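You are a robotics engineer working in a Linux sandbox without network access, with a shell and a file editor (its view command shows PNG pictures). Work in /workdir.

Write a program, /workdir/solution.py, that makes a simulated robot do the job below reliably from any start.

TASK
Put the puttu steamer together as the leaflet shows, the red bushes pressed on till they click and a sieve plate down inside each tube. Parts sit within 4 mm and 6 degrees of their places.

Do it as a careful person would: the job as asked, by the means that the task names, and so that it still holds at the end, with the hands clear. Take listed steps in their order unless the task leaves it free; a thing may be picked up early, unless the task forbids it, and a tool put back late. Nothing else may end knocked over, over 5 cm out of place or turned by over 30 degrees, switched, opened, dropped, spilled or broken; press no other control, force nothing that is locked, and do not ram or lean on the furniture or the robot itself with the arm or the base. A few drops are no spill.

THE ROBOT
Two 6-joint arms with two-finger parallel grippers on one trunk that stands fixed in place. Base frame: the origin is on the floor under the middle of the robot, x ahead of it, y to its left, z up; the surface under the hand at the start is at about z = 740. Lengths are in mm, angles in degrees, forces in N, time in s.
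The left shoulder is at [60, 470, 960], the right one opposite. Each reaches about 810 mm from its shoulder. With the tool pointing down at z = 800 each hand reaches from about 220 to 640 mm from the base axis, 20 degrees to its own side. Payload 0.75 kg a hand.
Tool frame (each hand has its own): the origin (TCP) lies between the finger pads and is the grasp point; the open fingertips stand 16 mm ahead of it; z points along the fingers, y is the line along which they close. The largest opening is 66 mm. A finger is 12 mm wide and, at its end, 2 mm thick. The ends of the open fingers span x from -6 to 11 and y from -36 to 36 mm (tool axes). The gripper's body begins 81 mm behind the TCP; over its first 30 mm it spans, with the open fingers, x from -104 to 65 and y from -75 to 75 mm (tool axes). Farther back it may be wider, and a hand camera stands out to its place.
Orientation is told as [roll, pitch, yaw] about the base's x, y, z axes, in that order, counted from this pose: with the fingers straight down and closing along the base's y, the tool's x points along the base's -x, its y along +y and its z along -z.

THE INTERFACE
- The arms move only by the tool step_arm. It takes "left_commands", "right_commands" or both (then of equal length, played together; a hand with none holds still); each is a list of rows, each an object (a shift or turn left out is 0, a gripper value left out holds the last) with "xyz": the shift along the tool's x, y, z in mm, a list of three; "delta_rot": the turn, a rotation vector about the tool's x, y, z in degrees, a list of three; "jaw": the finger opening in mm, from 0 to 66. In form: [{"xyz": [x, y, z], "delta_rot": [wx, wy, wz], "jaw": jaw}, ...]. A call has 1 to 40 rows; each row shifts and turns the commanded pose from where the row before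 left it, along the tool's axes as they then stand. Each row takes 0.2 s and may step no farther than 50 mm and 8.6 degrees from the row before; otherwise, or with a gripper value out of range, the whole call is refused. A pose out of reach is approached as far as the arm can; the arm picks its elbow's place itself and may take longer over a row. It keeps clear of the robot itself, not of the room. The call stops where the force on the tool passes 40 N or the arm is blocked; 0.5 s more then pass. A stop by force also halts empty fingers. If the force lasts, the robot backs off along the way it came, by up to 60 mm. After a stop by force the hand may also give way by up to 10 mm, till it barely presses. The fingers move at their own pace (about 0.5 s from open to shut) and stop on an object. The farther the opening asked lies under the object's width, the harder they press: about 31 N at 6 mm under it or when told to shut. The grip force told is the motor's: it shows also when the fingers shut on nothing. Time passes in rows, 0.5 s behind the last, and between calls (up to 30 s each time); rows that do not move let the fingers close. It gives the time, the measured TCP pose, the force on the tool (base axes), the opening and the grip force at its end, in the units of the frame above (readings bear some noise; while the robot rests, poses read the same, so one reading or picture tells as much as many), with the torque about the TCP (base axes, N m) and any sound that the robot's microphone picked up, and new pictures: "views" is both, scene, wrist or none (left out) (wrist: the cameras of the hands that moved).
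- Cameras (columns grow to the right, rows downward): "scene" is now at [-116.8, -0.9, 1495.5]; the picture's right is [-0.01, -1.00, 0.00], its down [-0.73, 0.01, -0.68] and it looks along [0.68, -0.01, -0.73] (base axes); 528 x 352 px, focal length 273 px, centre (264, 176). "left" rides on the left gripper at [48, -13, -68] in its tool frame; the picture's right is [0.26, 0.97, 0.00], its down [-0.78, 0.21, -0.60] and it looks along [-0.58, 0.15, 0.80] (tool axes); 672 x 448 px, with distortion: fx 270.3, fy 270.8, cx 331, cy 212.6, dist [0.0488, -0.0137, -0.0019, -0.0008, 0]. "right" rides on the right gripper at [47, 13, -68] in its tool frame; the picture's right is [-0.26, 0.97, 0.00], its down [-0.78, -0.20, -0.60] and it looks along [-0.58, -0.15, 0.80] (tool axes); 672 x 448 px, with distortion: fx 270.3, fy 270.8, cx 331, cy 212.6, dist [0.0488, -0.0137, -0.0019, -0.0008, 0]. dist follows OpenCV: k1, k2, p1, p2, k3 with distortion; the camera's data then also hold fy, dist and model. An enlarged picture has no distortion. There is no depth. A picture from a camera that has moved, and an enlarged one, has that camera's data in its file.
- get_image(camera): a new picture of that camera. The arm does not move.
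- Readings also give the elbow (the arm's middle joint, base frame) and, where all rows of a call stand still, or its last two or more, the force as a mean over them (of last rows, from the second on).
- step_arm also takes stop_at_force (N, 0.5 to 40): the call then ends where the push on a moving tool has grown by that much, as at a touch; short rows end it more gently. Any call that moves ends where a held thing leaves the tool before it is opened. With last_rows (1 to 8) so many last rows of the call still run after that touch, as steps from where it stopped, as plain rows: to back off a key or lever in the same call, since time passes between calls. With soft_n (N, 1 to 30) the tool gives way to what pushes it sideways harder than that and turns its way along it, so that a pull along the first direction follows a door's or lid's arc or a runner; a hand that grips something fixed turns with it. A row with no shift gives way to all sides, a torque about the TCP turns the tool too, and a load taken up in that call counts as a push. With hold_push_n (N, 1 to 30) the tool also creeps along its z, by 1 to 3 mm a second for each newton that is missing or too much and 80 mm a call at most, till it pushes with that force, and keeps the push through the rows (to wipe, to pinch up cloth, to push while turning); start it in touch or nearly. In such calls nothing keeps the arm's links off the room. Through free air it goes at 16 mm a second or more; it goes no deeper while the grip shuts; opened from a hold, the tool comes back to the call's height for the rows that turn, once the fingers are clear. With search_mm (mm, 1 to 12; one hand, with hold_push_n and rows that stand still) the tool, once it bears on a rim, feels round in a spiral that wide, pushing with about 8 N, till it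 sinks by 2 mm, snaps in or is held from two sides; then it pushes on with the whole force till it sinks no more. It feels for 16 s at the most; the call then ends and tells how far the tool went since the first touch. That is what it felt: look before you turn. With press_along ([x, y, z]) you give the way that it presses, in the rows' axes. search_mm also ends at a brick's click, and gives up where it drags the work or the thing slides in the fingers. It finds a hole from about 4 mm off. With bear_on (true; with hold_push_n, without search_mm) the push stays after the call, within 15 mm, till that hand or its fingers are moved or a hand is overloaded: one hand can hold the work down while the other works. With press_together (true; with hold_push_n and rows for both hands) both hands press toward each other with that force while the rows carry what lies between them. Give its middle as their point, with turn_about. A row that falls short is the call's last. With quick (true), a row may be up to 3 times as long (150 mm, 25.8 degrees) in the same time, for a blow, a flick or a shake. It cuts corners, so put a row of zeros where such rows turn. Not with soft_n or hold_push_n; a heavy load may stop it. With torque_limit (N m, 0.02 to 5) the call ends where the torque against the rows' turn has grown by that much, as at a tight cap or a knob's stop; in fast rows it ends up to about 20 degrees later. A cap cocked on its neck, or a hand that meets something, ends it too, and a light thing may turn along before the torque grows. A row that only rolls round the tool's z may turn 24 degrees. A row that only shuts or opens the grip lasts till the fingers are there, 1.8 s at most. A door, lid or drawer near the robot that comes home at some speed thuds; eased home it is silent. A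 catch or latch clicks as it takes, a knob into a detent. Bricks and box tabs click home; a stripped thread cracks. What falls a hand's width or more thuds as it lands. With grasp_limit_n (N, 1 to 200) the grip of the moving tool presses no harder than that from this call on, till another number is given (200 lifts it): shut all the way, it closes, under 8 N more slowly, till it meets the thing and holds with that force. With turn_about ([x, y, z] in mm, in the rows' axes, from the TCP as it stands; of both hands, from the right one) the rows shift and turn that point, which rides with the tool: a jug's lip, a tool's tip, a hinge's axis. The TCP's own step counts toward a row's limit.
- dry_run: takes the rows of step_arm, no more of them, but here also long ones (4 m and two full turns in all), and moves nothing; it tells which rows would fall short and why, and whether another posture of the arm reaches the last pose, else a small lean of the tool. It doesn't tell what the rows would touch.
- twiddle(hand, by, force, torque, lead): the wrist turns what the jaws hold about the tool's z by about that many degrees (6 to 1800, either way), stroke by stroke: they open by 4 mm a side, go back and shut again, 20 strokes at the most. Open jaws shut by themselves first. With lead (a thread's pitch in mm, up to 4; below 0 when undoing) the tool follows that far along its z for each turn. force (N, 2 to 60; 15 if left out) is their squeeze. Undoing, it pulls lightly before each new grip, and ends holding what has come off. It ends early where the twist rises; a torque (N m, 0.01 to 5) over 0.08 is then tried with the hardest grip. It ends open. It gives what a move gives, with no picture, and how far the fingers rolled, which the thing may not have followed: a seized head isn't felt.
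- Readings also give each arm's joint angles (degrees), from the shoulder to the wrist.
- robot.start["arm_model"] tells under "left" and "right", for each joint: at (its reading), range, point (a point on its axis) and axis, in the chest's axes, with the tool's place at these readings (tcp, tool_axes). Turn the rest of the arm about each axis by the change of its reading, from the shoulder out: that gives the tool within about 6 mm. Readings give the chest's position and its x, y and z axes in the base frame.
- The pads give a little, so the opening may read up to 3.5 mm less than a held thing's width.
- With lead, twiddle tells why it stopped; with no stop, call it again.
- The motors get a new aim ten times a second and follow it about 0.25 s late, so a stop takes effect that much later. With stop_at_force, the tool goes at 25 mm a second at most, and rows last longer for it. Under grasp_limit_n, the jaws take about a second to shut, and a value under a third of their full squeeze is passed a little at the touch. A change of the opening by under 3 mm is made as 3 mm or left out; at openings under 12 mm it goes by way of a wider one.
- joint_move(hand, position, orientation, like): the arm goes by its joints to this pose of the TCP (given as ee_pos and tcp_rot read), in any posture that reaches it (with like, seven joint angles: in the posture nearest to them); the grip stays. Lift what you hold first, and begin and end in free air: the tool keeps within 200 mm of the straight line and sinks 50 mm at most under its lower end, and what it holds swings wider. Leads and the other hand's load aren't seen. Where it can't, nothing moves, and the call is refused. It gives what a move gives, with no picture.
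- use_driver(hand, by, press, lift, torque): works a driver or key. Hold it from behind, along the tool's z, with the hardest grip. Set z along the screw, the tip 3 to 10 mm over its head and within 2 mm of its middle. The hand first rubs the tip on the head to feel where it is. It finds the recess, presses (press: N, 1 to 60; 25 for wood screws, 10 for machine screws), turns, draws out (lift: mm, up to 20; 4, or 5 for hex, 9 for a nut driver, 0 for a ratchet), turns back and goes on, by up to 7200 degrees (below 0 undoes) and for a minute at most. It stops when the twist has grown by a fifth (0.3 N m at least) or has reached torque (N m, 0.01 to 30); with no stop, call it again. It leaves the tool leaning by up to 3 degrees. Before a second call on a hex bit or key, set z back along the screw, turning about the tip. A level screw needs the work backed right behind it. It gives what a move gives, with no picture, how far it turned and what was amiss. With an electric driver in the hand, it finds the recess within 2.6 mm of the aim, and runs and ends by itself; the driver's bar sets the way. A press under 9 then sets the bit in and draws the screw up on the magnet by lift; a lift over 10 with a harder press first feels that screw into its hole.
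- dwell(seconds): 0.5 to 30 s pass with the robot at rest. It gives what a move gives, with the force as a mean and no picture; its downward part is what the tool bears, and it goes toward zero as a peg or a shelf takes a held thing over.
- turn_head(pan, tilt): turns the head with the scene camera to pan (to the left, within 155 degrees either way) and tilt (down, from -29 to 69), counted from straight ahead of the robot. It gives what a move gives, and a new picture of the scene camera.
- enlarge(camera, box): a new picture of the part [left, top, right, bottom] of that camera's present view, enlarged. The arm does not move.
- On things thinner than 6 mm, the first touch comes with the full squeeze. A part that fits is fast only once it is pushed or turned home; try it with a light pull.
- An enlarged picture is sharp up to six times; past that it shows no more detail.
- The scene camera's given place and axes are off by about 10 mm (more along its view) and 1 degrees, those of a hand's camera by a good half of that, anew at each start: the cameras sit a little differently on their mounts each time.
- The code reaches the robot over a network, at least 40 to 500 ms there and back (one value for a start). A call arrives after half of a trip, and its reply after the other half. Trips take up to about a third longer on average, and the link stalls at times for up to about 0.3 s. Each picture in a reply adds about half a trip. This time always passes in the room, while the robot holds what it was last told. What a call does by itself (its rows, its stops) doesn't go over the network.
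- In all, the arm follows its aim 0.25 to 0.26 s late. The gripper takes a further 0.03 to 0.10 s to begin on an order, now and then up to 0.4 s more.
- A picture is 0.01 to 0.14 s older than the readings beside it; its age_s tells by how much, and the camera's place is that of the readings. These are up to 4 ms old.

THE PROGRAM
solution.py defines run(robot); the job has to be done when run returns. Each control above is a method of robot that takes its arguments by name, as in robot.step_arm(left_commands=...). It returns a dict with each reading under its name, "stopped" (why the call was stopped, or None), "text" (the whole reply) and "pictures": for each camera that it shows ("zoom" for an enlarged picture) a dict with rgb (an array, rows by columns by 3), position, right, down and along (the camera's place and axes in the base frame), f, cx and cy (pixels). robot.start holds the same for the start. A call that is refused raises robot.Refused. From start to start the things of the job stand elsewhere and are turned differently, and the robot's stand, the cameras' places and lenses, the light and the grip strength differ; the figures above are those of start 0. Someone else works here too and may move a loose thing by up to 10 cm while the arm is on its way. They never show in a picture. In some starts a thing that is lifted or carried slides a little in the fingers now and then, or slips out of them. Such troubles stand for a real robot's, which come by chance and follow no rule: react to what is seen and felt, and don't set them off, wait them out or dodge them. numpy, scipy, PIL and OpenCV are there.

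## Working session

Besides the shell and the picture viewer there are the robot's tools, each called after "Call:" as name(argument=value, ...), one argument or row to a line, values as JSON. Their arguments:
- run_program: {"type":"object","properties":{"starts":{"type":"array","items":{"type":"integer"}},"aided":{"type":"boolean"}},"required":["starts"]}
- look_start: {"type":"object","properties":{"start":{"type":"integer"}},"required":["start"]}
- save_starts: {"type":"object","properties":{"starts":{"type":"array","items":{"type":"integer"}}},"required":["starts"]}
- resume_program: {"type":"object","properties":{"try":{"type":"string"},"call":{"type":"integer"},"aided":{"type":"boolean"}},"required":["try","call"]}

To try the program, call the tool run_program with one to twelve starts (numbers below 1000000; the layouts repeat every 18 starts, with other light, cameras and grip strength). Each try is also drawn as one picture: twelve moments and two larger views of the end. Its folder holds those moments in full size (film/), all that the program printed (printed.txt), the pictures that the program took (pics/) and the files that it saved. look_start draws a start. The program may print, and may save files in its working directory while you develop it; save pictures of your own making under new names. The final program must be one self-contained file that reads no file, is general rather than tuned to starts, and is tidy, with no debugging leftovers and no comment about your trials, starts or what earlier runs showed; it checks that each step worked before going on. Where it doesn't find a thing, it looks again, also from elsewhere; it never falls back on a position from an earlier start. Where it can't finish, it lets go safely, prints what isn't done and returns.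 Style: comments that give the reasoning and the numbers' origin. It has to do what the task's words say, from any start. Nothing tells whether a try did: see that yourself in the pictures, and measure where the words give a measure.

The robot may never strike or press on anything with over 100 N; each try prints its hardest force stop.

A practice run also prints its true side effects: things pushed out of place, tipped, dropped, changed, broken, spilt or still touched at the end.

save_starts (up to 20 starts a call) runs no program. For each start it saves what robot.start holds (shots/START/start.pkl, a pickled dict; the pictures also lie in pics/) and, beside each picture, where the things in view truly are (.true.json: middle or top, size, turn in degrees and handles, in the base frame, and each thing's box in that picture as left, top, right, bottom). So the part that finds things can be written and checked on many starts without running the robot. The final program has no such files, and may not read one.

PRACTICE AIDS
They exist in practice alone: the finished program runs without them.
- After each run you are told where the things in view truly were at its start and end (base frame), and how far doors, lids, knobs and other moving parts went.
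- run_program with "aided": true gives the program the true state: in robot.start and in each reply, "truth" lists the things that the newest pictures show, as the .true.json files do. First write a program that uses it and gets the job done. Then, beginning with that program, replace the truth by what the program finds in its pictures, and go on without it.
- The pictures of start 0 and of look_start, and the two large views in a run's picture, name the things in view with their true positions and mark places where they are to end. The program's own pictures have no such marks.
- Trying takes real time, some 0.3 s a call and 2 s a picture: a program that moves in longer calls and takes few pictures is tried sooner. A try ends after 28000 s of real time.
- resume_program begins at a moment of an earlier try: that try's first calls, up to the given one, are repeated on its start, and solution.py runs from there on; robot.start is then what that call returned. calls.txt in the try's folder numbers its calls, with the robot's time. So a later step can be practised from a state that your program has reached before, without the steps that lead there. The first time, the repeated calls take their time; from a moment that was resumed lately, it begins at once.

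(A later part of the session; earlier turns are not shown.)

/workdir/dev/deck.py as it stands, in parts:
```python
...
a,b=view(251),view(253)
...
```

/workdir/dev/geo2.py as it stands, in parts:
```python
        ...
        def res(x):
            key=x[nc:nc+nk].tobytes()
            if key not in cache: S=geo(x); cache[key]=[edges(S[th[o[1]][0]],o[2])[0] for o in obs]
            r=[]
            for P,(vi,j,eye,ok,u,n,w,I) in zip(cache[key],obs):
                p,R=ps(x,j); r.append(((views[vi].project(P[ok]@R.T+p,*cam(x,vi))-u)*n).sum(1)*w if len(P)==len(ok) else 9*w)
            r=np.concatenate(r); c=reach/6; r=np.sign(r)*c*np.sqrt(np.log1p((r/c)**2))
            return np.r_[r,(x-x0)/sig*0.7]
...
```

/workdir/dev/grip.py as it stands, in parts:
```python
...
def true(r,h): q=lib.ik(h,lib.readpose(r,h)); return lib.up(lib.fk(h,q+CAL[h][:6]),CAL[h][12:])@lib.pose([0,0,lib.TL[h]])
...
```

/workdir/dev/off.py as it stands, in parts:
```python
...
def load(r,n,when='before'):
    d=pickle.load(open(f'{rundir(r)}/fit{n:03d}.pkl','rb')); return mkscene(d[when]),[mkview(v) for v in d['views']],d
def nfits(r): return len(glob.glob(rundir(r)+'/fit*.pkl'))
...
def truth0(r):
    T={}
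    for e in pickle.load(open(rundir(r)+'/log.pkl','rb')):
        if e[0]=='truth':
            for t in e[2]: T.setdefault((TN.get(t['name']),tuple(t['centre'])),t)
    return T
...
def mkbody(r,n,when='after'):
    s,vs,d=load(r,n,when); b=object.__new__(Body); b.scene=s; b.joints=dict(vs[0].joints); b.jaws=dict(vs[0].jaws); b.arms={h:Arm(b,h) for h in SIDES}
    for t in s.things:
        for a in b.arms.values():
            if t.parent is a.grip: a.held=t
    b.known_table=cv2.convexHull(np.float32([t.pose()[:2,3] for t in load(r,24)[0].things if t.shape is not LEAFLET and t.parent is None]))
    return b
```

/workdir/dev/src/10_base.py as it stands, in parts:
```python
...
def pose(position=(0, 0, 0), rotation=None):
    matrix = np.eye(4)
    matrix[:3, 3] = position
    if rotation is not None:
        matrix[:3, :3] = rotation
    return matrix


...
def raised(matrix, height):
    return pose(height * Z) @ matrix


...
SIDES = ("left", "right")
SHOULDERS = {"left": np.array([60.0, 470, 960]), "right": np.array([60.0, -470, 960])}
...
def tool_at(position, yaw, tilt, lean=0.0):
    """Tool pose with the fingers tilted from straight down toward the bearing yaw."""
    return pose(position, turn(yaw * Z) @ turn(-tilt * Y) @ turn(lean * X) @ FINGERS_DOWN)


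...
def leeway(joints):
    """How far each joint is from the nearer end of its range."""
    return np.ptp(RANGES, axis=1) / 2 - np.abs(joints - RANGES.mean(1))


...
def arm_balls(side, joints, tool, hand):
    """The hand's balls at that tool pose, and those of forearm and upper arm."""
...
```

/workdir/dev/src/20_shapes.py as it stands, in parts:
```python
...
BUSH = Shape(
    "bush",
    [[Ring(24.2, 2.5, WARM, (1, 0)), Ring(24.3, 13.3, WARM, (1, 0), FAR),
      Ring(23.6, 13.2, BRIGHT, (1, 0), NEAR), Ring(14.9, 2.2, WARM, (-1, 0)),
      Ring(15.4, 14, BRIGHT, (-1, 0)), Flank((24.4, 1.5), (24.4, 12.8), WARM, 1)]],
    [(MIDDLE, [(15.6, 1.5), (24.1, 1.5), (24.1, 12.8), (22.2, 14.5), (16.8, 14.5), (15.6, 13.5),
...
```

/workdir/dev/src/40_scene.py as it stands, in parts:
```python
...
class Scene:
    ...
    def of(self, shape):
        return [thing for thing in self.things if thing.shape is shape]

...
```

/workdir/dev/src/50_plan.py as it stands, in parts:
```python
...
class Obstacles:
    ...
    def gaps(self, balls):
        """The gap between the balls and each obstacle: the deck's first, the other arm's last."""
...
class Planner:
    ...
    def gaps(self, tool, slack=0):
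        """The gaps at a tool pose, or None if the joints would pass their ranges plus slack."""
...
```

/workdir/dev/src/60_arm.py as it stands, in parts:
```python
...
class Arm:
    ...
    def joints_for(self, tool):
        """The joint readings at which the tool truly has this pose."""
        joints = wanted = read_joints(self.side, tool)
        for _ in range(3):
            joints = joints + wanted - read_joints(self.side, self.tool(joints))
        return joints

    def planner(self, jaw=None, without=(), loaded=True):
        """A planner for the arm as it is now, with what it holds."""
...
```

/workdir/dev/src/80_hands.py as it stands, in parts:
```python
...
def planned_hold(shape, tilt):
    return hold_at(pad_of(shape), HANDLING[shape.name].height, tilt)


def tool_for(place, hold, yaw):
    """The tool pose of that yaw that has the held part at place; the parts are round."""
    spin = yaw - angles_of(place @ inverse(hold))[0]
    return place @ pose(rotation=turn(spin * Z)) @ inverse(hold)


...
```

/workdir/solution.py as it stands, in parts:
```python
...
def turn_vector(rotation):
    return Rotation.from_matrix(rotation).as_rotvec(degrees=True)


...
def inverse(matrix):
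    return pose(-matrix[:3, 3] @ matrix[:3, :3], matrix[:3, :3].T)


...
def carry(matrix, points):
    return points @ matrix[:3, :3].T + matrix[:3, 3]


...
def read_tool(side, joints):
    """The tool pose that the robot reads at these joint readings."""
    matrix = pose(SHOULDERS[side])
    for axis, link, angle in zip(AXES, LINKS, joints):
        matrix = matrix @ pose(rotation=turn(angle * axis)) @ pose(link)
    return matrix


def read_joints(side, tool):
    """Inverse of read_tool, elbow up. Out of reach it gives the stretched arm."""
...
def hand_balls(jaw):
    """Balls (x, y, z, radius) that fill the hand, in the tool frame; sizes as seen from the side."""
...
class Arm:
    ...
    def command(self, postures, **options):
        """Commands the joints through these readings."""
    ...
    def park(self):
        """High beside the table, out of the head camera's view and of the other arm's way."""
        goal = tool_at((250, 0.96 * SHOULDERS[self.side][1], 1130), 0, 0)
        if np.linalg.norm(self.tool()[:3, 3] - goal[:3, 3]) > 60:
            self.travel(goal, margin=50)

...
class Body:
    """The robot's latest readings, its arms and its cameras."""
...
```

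```bash
cd /workdir/dev; ls ../runs/025_start7 | grep -v fit | head -30; ls ../shots | head -40; python3 - <<'E'
import json,glob
for s in range(30):
    T={}
    for f in glob.glob(f'/workdir/shots/{s}/pics/*.true.json'):
        d=json.load(open(f))
        for t in (d if isinstance(d,list) else d.get('things',d)):
            T[(t['name'],tuple(t['centre']))]=t
    from collections import Counter
    c=Counter(k[0] for k in T)
    print(s,{k:v for k,v in c.items() if v!=3 and k not in('steamer pot','nozzle lid','leaflet')},[ (int(k[1][0]),int(k[1][1])) for k in T if k[0]=='rubber bush'],[ (int(k[1][0]),int(k[1][1])) for k in T if k[0]=='steamer pot'])
E
```

```text
calls.txt
debug.txt
film
film.png
log.pkl
pics
printed.txt
replies.txt
solution.py
track.txt
0
1
10
11
12
13
14
15
16
17
18
19
2
20
21
22
23
24
25
26
27
28
29
3
4
5
6
7
8
9
0 {} [(230, 175), (265, 52), (267, 408)] [(428, -15)]
1 {} [(275, 173), (323, 321), (277, 433)] [(416, 87)]
2 {} [(358, 192), (307, 277), (298, 409)] [(512, 129)]
3 {} [(272, 220), (273, 294), (236, 405)] [(380, 67)]
4 {} [(540, 13), (276, 348), (444, 475)] [(348, 41)]
5 {} [(377, 244), (366, 381), (473, 446)] [(496, 65)]
6 {} [(210, 173), (273, 251), (209, 351)] [(394, 66)]
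7 {'rubber bush': 2} [(248, 425), (392, 431)] [(370, 33)]
8 {} [(275, 286), (238, 397), (372, 574)] [(455, 150)]
9 {} [(253, 263), (270, 111), (242, 541)] [(421, 200)]
10 {} [(257, 115), (311, 219), (306, 373)] [(406, 12)]
11 {} [(351, 302), (306, 208), (220, 332)] [(365, 48)]
12 {} [(235, 112), (331, 212), (286, 380)] [(450, 28)]
13 {} [(288, 203), (259, 288), (248, 437)] [(444, 135)]
14 {} [(387, -69), (289, 331), (268, 434)] [(422, 132)]
15 {} [(244, 46), (242, 334), (267, 409)] [(450, 82)]
16 {} [(338, 87), (413, 498), (367, 353)] [(499, 77)]
17 {} [(285, 320), (283, 421), (397, 595)] [(361, 139)]
18 {} [(230, 175), (265, 52), (267, 408)] [(428, -15)]
19 {} [(275, 173), (323, 321), (277, 433)] [(416, 87)]
20 {} [(358, 192), (307, 277), (298, 409)] [(512, 129)]
21 {} [(272, 220), (273, 294), (236, 405)] [(380, 67)]
22 {} [(540, 13), (276, 348), (444, 475)] [(348, 41)]
23 {} [(377, 244), (366, 381), (473, 446)] [(496, 65)]
24 {} [(210, 173), (273, 251), (209, 351)] [(394, 66)]
25 {} [(201, -1), (248, 425), (392, 431)] [(370, 33)]
26 {} [(275, 286), (238, 397), (372, 574)] [(455, 150)]
27 {} [(253, 263), (270, 111), (242, 541)] [(421, 200)]
28 {} [(257, 115), (311, 220), (306, 373)] [(406, 12)]
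29 {} [(351, 302), (306, 208), (220, 332)] [(365, 48)]
```

```bash
cd /workdir/dev; python3 - <<'E'
from off import *
T=truth0('025_start7')
for k,t in T.items():
    if k[0]=='bush': print(k)
s,vs,d=load('025_start7',nfits('025_start7'),'after')
for t in s.things: print(t.shape.name,t.pose(vs[0].joints)[:3,3])
E
```

```text
('bush', (248.0, 425.0, 747.0))
('bush', (392.0, 431.0, 747.0))
('bush', (201.0, -1.0, 747.0))
('bush', (393.0, 431.0, 747.0))
('bush', (392.0, 431.0, 751.0))
('bush', (394.0, 430.0, 755.0))
('bush', (394.0, 431.0, 763.0))
('bush', (393.0, 430.0, 780.0))
('bush', (391.0, 430.0, 792.0))
('bush', (392.0, 430.0, 792.0))
('bush', (392.0, 430.0, 793.0))
('bush', (406.0, 63.0, 901.0))
('bush', (406.0, 63.0, 900.0))
('bush', (404.0, 65.0, 879.0))
('bush', (403.0, 64.0, 872.0))
('bush', (406.0, 63.0, 869.0))
('bush', (406.0, 63.0, 863.0))
('bush', (405.0, 63.0, 859.0))
('bush', (406.0, 62.0, 859.0))
('bush', (405.0, 64.0, 856.0))
('bush', (404.0, 64.0, 853.0))
('bush', (405.0, 64.0, 850.0))
('bush', (405.0, 65.0, 849.0))
('bush', (406.0, 64.0, 846.0))
('bush', (405.0, 64.0, 845.0))
('bush', (405.0, 64.0, 843.0))
('bush', (406.0, 64.0, 838.0))
('bush', (405.0, 64.0, 835.0))
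('bush', (406.0, 64.0, 834.0))
('bush', (406.0, 64.0, 833.0))
('bush', (405.0, 64.0, 832.0))
('bush', (248.0, 425.0, 748.0))
('bush', (250.0, 425.0, 752.0))
('bush', (248.0, 425.0, 756.0))
('bush', (249.0, 425.0, 764.0))
('bush', (248.0, 425.0, 779.0))
('bush', (249.0, 426.0, 793.0))
('bush', (250.0, 426.0, 793.0))
('bush', (380.0, -12.0, 897.0))
('bush', (380.0, -12.0, 896.0))
('bush', (379.0, -12.0, 895.0))
('bush', (379.0, -12.0, 872.0))
('bush', (380.0, -12.0, 871.0))
('bush', (381.0, -13.0, 865.0))
('bush', (381.0, -12.0, 860.0))
('bush', (380.0, -14.0, 859.0))
('bush', (381.0, -13.0, 856.0))
('bush', (382.0, -14.0, 854.0))
('bush', (381.0, -14.0, 854.0))
('bush', (380.0, -13.0, 850.0))
('bush', (380.0, -13.0, 848.0))
('bush', (380.0, -14.0, 844.0))
('bush', (381.0, -14.0, 843.0))
('bush', (381.0, -14.0, 841.0))
('bush', (381.0, -14.0, 837.0))
('bush', (381.0, -14.0, 835.0))
('bush', (381.0, -14.0, 833.0))
('bush', (381.0, -14.0, 832.0))
leaflet [590.35 173.45 740.63]
sieve [ 375.79 -152.8   740.15]
sieve [ 647.99 -167.05  739.58]
bush [376.93 -15.57 823.68]
cap [ 265.92 -254.44  739.96]
sieve [ 355.24 -360.32  740.05]
lid [366.29  30.72 811.44]
bush [400.86  62.33 823.19]
tube [ 453.3  -132.99  740.1 ]
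tube [ 451.96 -211.37  740.16]
tube [ 490.14 -313.12  739.87]
pot [365.83  31.29 739.55]
cap [ 222.   -144.26  740.12]
bush [197.17  -3.48 740.06]
cap [ 545.91 -149.29  739.85]
```

```bash
cd /workdir/dev; cat > x/r7.py <<'E'
import sys; sys.path.insert(0,'/workdir/dev')
from off import *
r='025_start7'; b=mkbody(r,nfits(r)); s=b.scene
for h in SIDES: b.joints[h]=b.arms[h].joints_for(tool_at((250,0.96*SHOULDERS[h][1],1130),0,0))
part=min(s.of(BUSH),key=lambda t:t.pose()[0,3])
for h,arm in b.arms.items():
    pl=arm.planner(60,without=[part]); res=[]
    for tilt in range(-30,61,6):
        for yaw in range(-180,180,10):
            tool=tool_for(part.pose(),planned_hold(BUSH,tilt),yaw)
            j=arm.joints_for(tool); lw=min(leeway(arm.joints_for(raised(tool,z))).min() for z in (0,65))
            g=pl.gaps(tool,slack=180); tr=pl.obstacles.gaps(arm_balls(h,j,tool,pl.hand)[:-8])
            if lw>-5: res.append((g[np.r_[0,2:len(g)]].min(),tilt,yaw,lw,g[0],tr[0],g[2:].min(),g[2:].argmin()+2,j))
    res.sort(key=lambda x:-x[0])
    print(h)
    for x in res[:12]: print(np.round(x[:8],1),x[8].round())
E
python3 x/r7.py; cat deck.py | head -50
```

```text
left
[  -6.2   18.  -180.    13.4   -3.3   10.7   -6.2   30. ] [  68.   48.   76.   17.   63. -118.]
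[ -7.   18.  170.   11.7  -7.    3.9  -3.9  30. ] [  69.   49.   72.   15.   67. -126.]
[  -8.    12.  -180.    15.3   -8.     6.4    1.8   30. ] [  70.   46.   78.   12.   58. -114.]
[ -9.5  24.  170.    8.7  -2.5   8.2  -9.5  30. ] [  67.   52.   68.   19.   72. -128.]
[ -9.5  30.  160.    2.3  -5.8   5.3  -9.5  29. ] [  66.   59.   57.   19.   84. -136.]
[ -9.8  24.  160.    6.4  -9.8   1.4  -2.   30. ] [  68.   55.   63.   16.   77. -135.]
[  -9.9   18.  -170.    15.1   -9.9    3.9   -4.3   30. ] [  68.   46.   79.   19.   58. -110.]
[ -10.7   24.  -170.    13.3   -5.3    8.2  -10.7   30. ] [  65.   48.   77.   24.   62. -115.]
[-10.9 -18.    0.   13.  -10.9   2.4  -7.1  17. ] [67. 48. 75. 17. 63. 61.]
[-11.1 -18.  -10.   11.2 -11.1   2.4  -7.1  17. ] [68. 50. 72. 15. 67. 54.]
[-11.7  12.  170.   14.2 -11.7  -0.4   3.3  30. ] [  71.   47.   76.   10.   61. -122.]
[ -12.5   24.  -160.    15.6  -11.7    1.4  -12.5   30. ] [  65.   45.   82.   27.   56. -109.]
right
[  -2.4   12.  -180.    16.1   -2.4    6.4    1.8   30. ] [-68.  45.  80. -17.  60. 117.]
[  -3.9   12.  -170.    15.    -3.9   -0.4    3.7   30. ] [-68.  46.  77. -16.  63. 126.]
[ -3.9  18.  170.   15.8  -3.7   3.9  -3.9  30. ] [-65.  45.  80. -24.  60. 114.]
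[  -4.3   18.  -170.    12.4    0.6    3.9   -4.3   30. ] [-66.  49.  73. -20.  68. 130.]
[ -4.4 -12.    0.   15.7  -4.4  -0.5   5.4  17. ] [-67.  45.  79. -17.  60. -62.]
[ -4.5  24.  160.   16.3  -4.5   1.4  -2.   30. ] [-62.  45.  83. -32.  58. 112.]
[ -6.1 -12.   10.   14.5  -5.5  -1.4  -6.1  19. ] [-67.  47.  77. -15.  63. -54.]
[  -6.2   18.  -180.    14.1    2.4   10.7   -6.2   30. ] [-65.  47.  77. -22.  64. 122.]
[  -6.7   18.  -160.    10.8   -6.7   -2.7   -6.1   30. ] [-67.  50.  70. -18.  72. 137.]
[ -7.1 -18.    0.   13.6  -0.    2.4  -7.1  17. ] [-65.  47.  76. -22.  65. -58.]
[ -7.1 -18.  -10.   15.5  -5.1   2.4  -7.1  17. ] [-64.  46.  80. -24.  60. -65.]
[  -7.2    6.  -180.    17.6   -7.2    2.1   11.8   30. ] [-70.  43.  82. -11.  56. 112.]
from geo2 import *
L=pickle.load(open('/workdir/runs/007_start0/log.pkl','rb')) if 0 else None
def ray(v,u):
    from scipy.optimize import fsolve
    f=lambda x:v.project(v.pos+100*(np.array([x[0],x[1],1])@v.rot))-u
    x=fsolve(f,[0,0]); return np.array([x[0],x[1],1])@v.rot
import sys; sys.path.insert(0,'x'); import lib
def view(n):
    v=View(loadpic(f'/workdir/runs/007_start0/pics/{n}_left.png'))
    st=pickle.load(open('/workdir/shots/0/start.pkl','rb')); v0=View(st['pictures']['left']); T0=lib.readpose(st,'left')
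    M=np.linalg.inv(T0)@lib.pose(v0.pos,v0.rot.T); T=lib.pose(v.pos,v.rot.T)@np.linalg.inv(M); q=lib.ik('left',T); x=CAL['left']
    Tt=lib.up(lib.fk('left',q+x[:6]),x[12:]); M2=M.copy(); M2[:3,3]+=x[6:9]; M2[:3,:3]=rotv(np.radians(x[9:12]))@M[:3,:3]; C=Tt@M2; v.pos,v.rot=C[:3,3],C[:3,:3].T; return v
a,b=view(251),view(253)
s=View(loadpic('/workdir/runs/007_start0/pics/251_scene.png')); s.pos=s.pos+[-9.06,-4.51,-4.82]; s.rot=s.rot@rotv(np.radians([1.05,.17,-.19])).T
for name,obs in(('top',[(a,(240,139)),(a,(440,290)),(b,(192,216)),(b,(466,354)),(s,(267,266.5)),(s,(100,269))]),('bottom',[(a,(100,40)),(a,(440,268)),(b,(240,170)),(b,(455,307))]),('table',[(a,(200,20)),(a,(420,222)),(b,(170,40)),(b,(430,255))])):
    A=[];B=[]
    for v,u in obs:
        d=ray(v,np.array(u,float)); n=np.array([d[2],-d[0]]); n/=np.linalg.norm(n); A.append(n); B.append(n@v.pos[[0,2]])
    x=np.linalg.lstsq(A,B,rcond=None)[0]; print(name,x,np.array(A)@x-B)
out=[]
for v in(a,b):
    img=None; y=np.arange(-600,600,8.)
    for (x,z),c in(((175,833),(0,255,0)),((175,793),(255,255,0)),((180,740),(0,255,255))):
        img=draw(v,v.project(np.c_[x+0*y,y,z+0*y]),c,img=img,k=1)
    out.append(img)
cv2.imwrite('/workdir/pics/a.png',np.hstack(out))
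```

View /workdir/runs/025_start7/film.png

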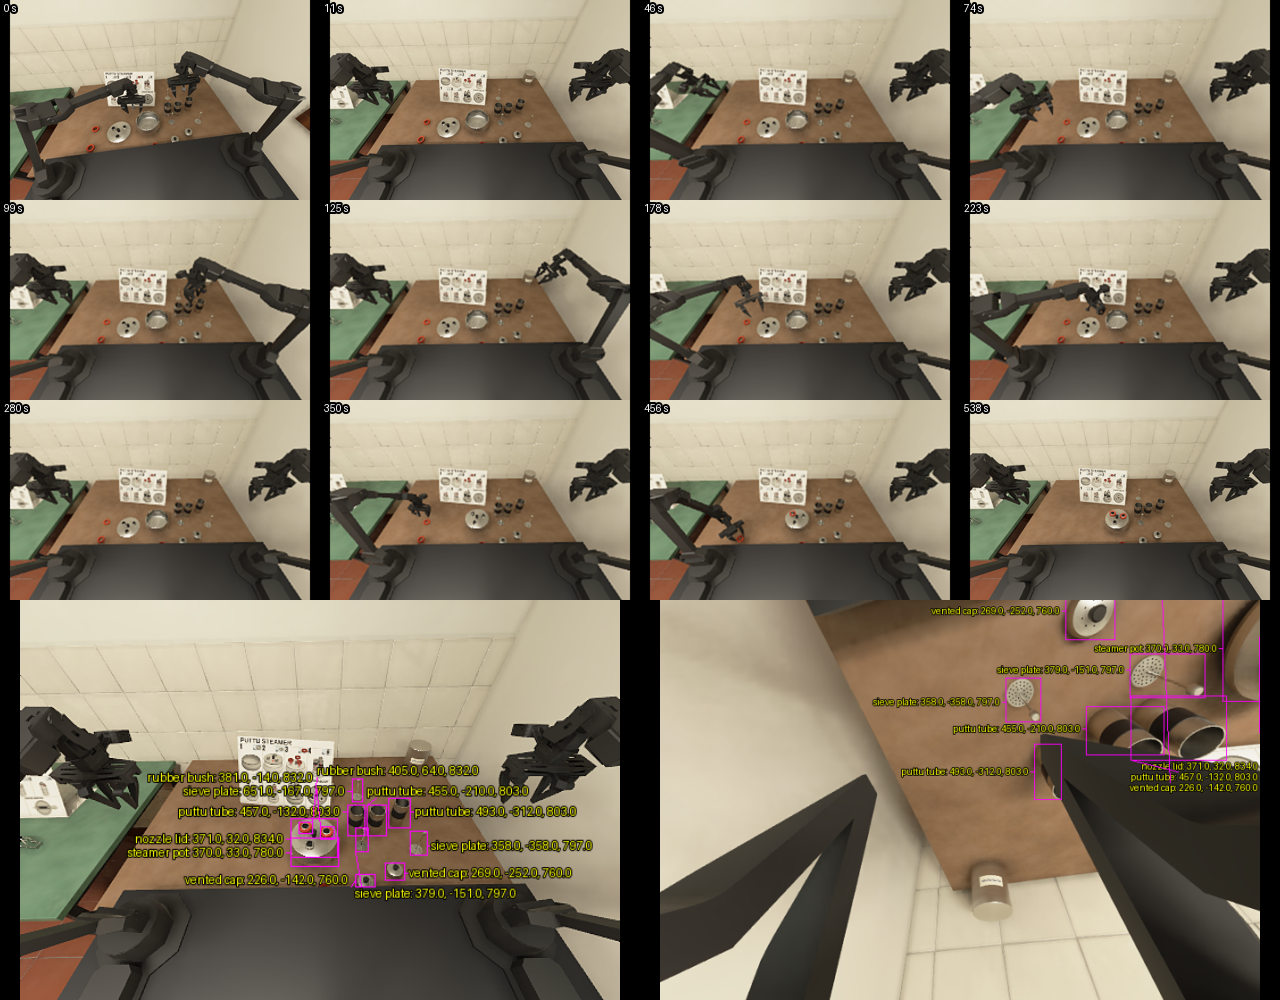

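```bash
cd /workdir/dev; ls -t x | head -20; cat build.sh; grep -l dry_run x/* ../runs/*/solution.py 2>/dev/null | head; 
```

```text
r7.py
dry.py
sid.py
a1.py
lib.py
#!/bin/bash
# build.sh [dev] : joins the modules into solution.py
cd /workdir/dev; cat src/*.py > ../solution.py
if [ "$1" = dev ]; then cat rec.py >> ../solution.py; fi
python3 -c "import ast;ast.parse(open('/workdir/solution.py').read())"
x/dry.py
../runs/004_start0/solution.py
../runs/011_start0/solution.py
../runs/023_start3/solution.py
```

```bash
cd /workdir/dev; cat x/dry.py; ls ../runs/023_start3; head -c 1500 ../runs/023_start3/printed.txt
```

```text
import re,pickle
def run(robot):
    body=Body(robot); rng=np.random.default_rng(1); out=[]
    for side in SIDES:
        arm=body.arms[side]; sg=1 if side=='left' else -1
        start=tool_at((300,sg*400,1000),0,0); arm.command([read_joints(side,start)])
        for n in range(260):
            p=np.array([rng.uniform(200,275),sg*rng.uniform(30,620),rng.choice([751,773])]); yaw=bearing(p-SHOULDERS[side])+rng.uniform(-165,165); tilt=rng.choice([0,12,24,35,45])
            T=tool_at(p,yaw,tilt); q=read_joints(side,T)
            if not (np.abs(q-RANGES.mean(1))<np.ptp(RANGES,axis=1)/2).all(): continue
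            away=pose((90,0,130))@T; qa=read_joints(side,away); q0=read_joints(side,arm.aim)
            ways=[read_tool(side,q0+(qa-q0)*k/4) for k in range(1,5)]+[raised(T,130),T]
            rows=[];A=arm.aim
            for B in ways: m=inverse(A)@B; rows.append({'xyz':m[:3,3].tolist(),'delta_rot':turn_vector(m[:3,:3]).tolist()}); A=B
            try: r=robot.dry_run(**{side+'_commands':rows}); out.append((side,T,r['text']))
            except robot.Refused as e: out.append((side,T,'REF '+str(e)))
    pickle.dump(out,open('dry.pkl','wb')); print(len(out))
calls.txt
debug.txt
dry.pkl
film
film.png
log.pkl
pics
printed.txt
replies.txt
solution.py
track.txt
335
cpu 1 calls 340
```

```bash
cd /workdir/dev; python3 - <<'E'
import pickle,re
from collections import Counter
o=pickle.load(open('../runs/023_start3/dry.pkl','rb'))
c=Counter(re.sub(r'-?[\d.]+','N',t) for _,_,t in o)
for k,v in c.most_common(8): print(v,k[:700])
print([t for _,_,t in o if 'short' in t][0])
E
```

```text
157 every row is in reach
63 right hand would fall short: row N (row N: the arm would meet the robot's body; short by N mm and N degrees; no clear posture reaches the last pose from here; it does with the tool turned by [N, N, N] degrees about the base axes)
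58 left hand would fall short: row N (row N: the arm would meet the robot's body; short by N mm and N degrees; no clear posture reaches the last pose from here; it does with the tool turned by [N, N, N] degrees about the base axes)
31 left hand would fall short: row N (row N: the arm would meet the robot's body; short by N mm and N degrees; no clear posture reaches the last pose from here)
23 right hand would fall short: row N (row N: the arm would meet the robot's body; short by N mm and N degrees; no clear posture reaches the last pose from here)
1 left hand would fall short: row N (row N: joint N at its end (N is at the shoulder); short by N mm and N degrees; no clear posture reaches the last pose from here; it does with the tool turned by [N, N, N] degrees about the base axes)
1 right hand would fall short: row N, N (row N: the arm would meet the robot's body; short by N mm and N degrees; no clear posture reaches the last pose from here)
1 right hand would fall short: row N (row N: the arm would meet the robot's body; short by N mm and N degrees; another posture of the arm reaches the last pose)
left hand would fall short: row 6 (row 6: the arm would meet the robot's body; short by 69.0 mm and 0.0 degrees; no clear posture reaches the last pose from here; it does with the tool turned by [20.0, 22.0, -6.0] degrees about the base axes)
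```

```bash
cd /workdir/dev; cat > x/dry2.py <<'E'
import re,pickle
def run(robot):
    body=Body(robot); rng=np.random.default_rng(1); out=[]
    body.arms['left'].park()
    side='right'; arm=body.arms[side]
    start=tool_at((300,-100,1000),90,0); arm.command([read_joints(side,start)])
    for n in range(2500):
        p=np.array([rng.uniform(180,260),rng.uniform(-200,0),745]); yaw=rng.uniform(-180,180); tilt=rng.uniform(-5,40)
        if n%2: yaw=180+rng.uniform(-35,35); p[0]=rng.uniform(180,215); tilt=rng.uniform(-5,25)
        T=tool_at(p,yaw,tilt); q=read_joints(side,T)
        if leeway(q).min()<0: continue
        hb=hand_balls(60); W=carry(T,hb[:,:3]); g=np.hypot(np.maximum(W[:,0]-175,0),np.maximum(W[:,2]-833,0))-hb[:,3]
        if g.min()>16: continue
        away=pose((60,0,150))@T; qa=read_joints(side,away); q0=read_joints(side,arm.aim)
        ways=[read_tool(side,q0+(qa-q0)*k/4) for k in range(1,5)]+[raised(T,h) for h in [130]+list(np.arange(64,-1,-2))]
        rows=[];A=arm.aim
        for B in ways: m=inverse(A)@B; rows.append({'xyz':m[:3,3].tolist(),'delta_rot':turn_vector(m[:3,:3]).tolist(),'jaw':60}); A=B
        try: r=robot.dry_run(**{side+'_commands':rows}); out.append((side,T,r['text']))
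        except robot.Refused as e: out.append((side,T,'REF '+str(e)))
        if len(out)>=400: break
    pickle.dump(out,open('dry.pkl','wb')); print(len(out))
E
cat src/[1-8]*.py x/dry2.py rec.py > ../solution.py
```

```text
(no output)
```

Call:
run_program(
  starts=[7],
  aided=true,
)

```text
start 7: the program ran to its end; ended at 34 s after 405 calls; force stops 0; side effects: none; picture: runs/026_start7/film.png
truly, at the start (base frame, mm): steamer pot middle [370.0, 33.0, 780.0], turned -84.0 degrees; nozzle lid middle [347.0, 251.0, 762.0], turned 90.0 degrees; puttu tube middle [457.0, -132.0, 803.0], turned -94.0 degrees; sieve plate middle [358.0, -358.0, 797.0], turned -68.0 degrees; vented cap middle [226.0, -142.0, 760.0], turned 26.0 degrees; puttu tube middle [455.0, -210.0, 803.0], turned -90.0 degrees; sieve plate middle [651.0, -167.0, 797.0], turned -161.0 degrees; vented cap middle [269.0, -252.0, 760.0], turned -173.0 degrees; puttu tube middle [493.0, -312.0, 803.0], turned -27.0 degrees; sieve plate middle [379.0, -151.0, 797.0], turned -172.0 degrees; vented cap middle [549.0, -149.0, 760.0], turned -106.0 degrees; rubber bush middle [248.0, 425.0, 747.0], turned -9.0 degrees; rubber bush middle [392.0, 431.0, 747.0], turned 100.0 degrees; leaflet middle [689.0, 160.0, 873.0], turned -98.0 degrees
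truly, at the end (base frame, mm): steamer pot middle [370.0, 33.0, 780.0], turned -84.0 degrees; nozzle lid middle [347.0, 251.0, 762.0], turned 90.0 degrees; puttu tube middle [457.0, -132.0, 803.0], turned -94.0 degrees; sieve plate middle [358.0, -358.0, 797.0], turned -68.0 degrees; vented cap middle [226.0, -142.0, 760.0], turned 26.0 degrees; puttu tube middle [455.0, -210.0, 803.0], turned -90.0 degrees; sieve plate middle [651.0, -167.0, 797.0], turned -161.0 degrees; vented cap middle [269.0, -252.0, 760.0], turned -173.0 degrees; puttu tube middle [493.0, -312.0, 803.0], turned -27.0 degrees; sieve plate middle [379.0, -151.0, 797.0], turned -172.0 degrees; vented cap middle [549.0, -149.0, 760.0], turned -106.0 degrees; rubber bush middle [201.0, -1.0, 747.0], turned -31.0 degrees; rubber bush middle [248.0, 425.0, 747.0], turned -9.0 degrees; rubber bush middle [392.0, 431.0, 747.0], turned 100.0 degrees
400
cpu 2 calls 405
```

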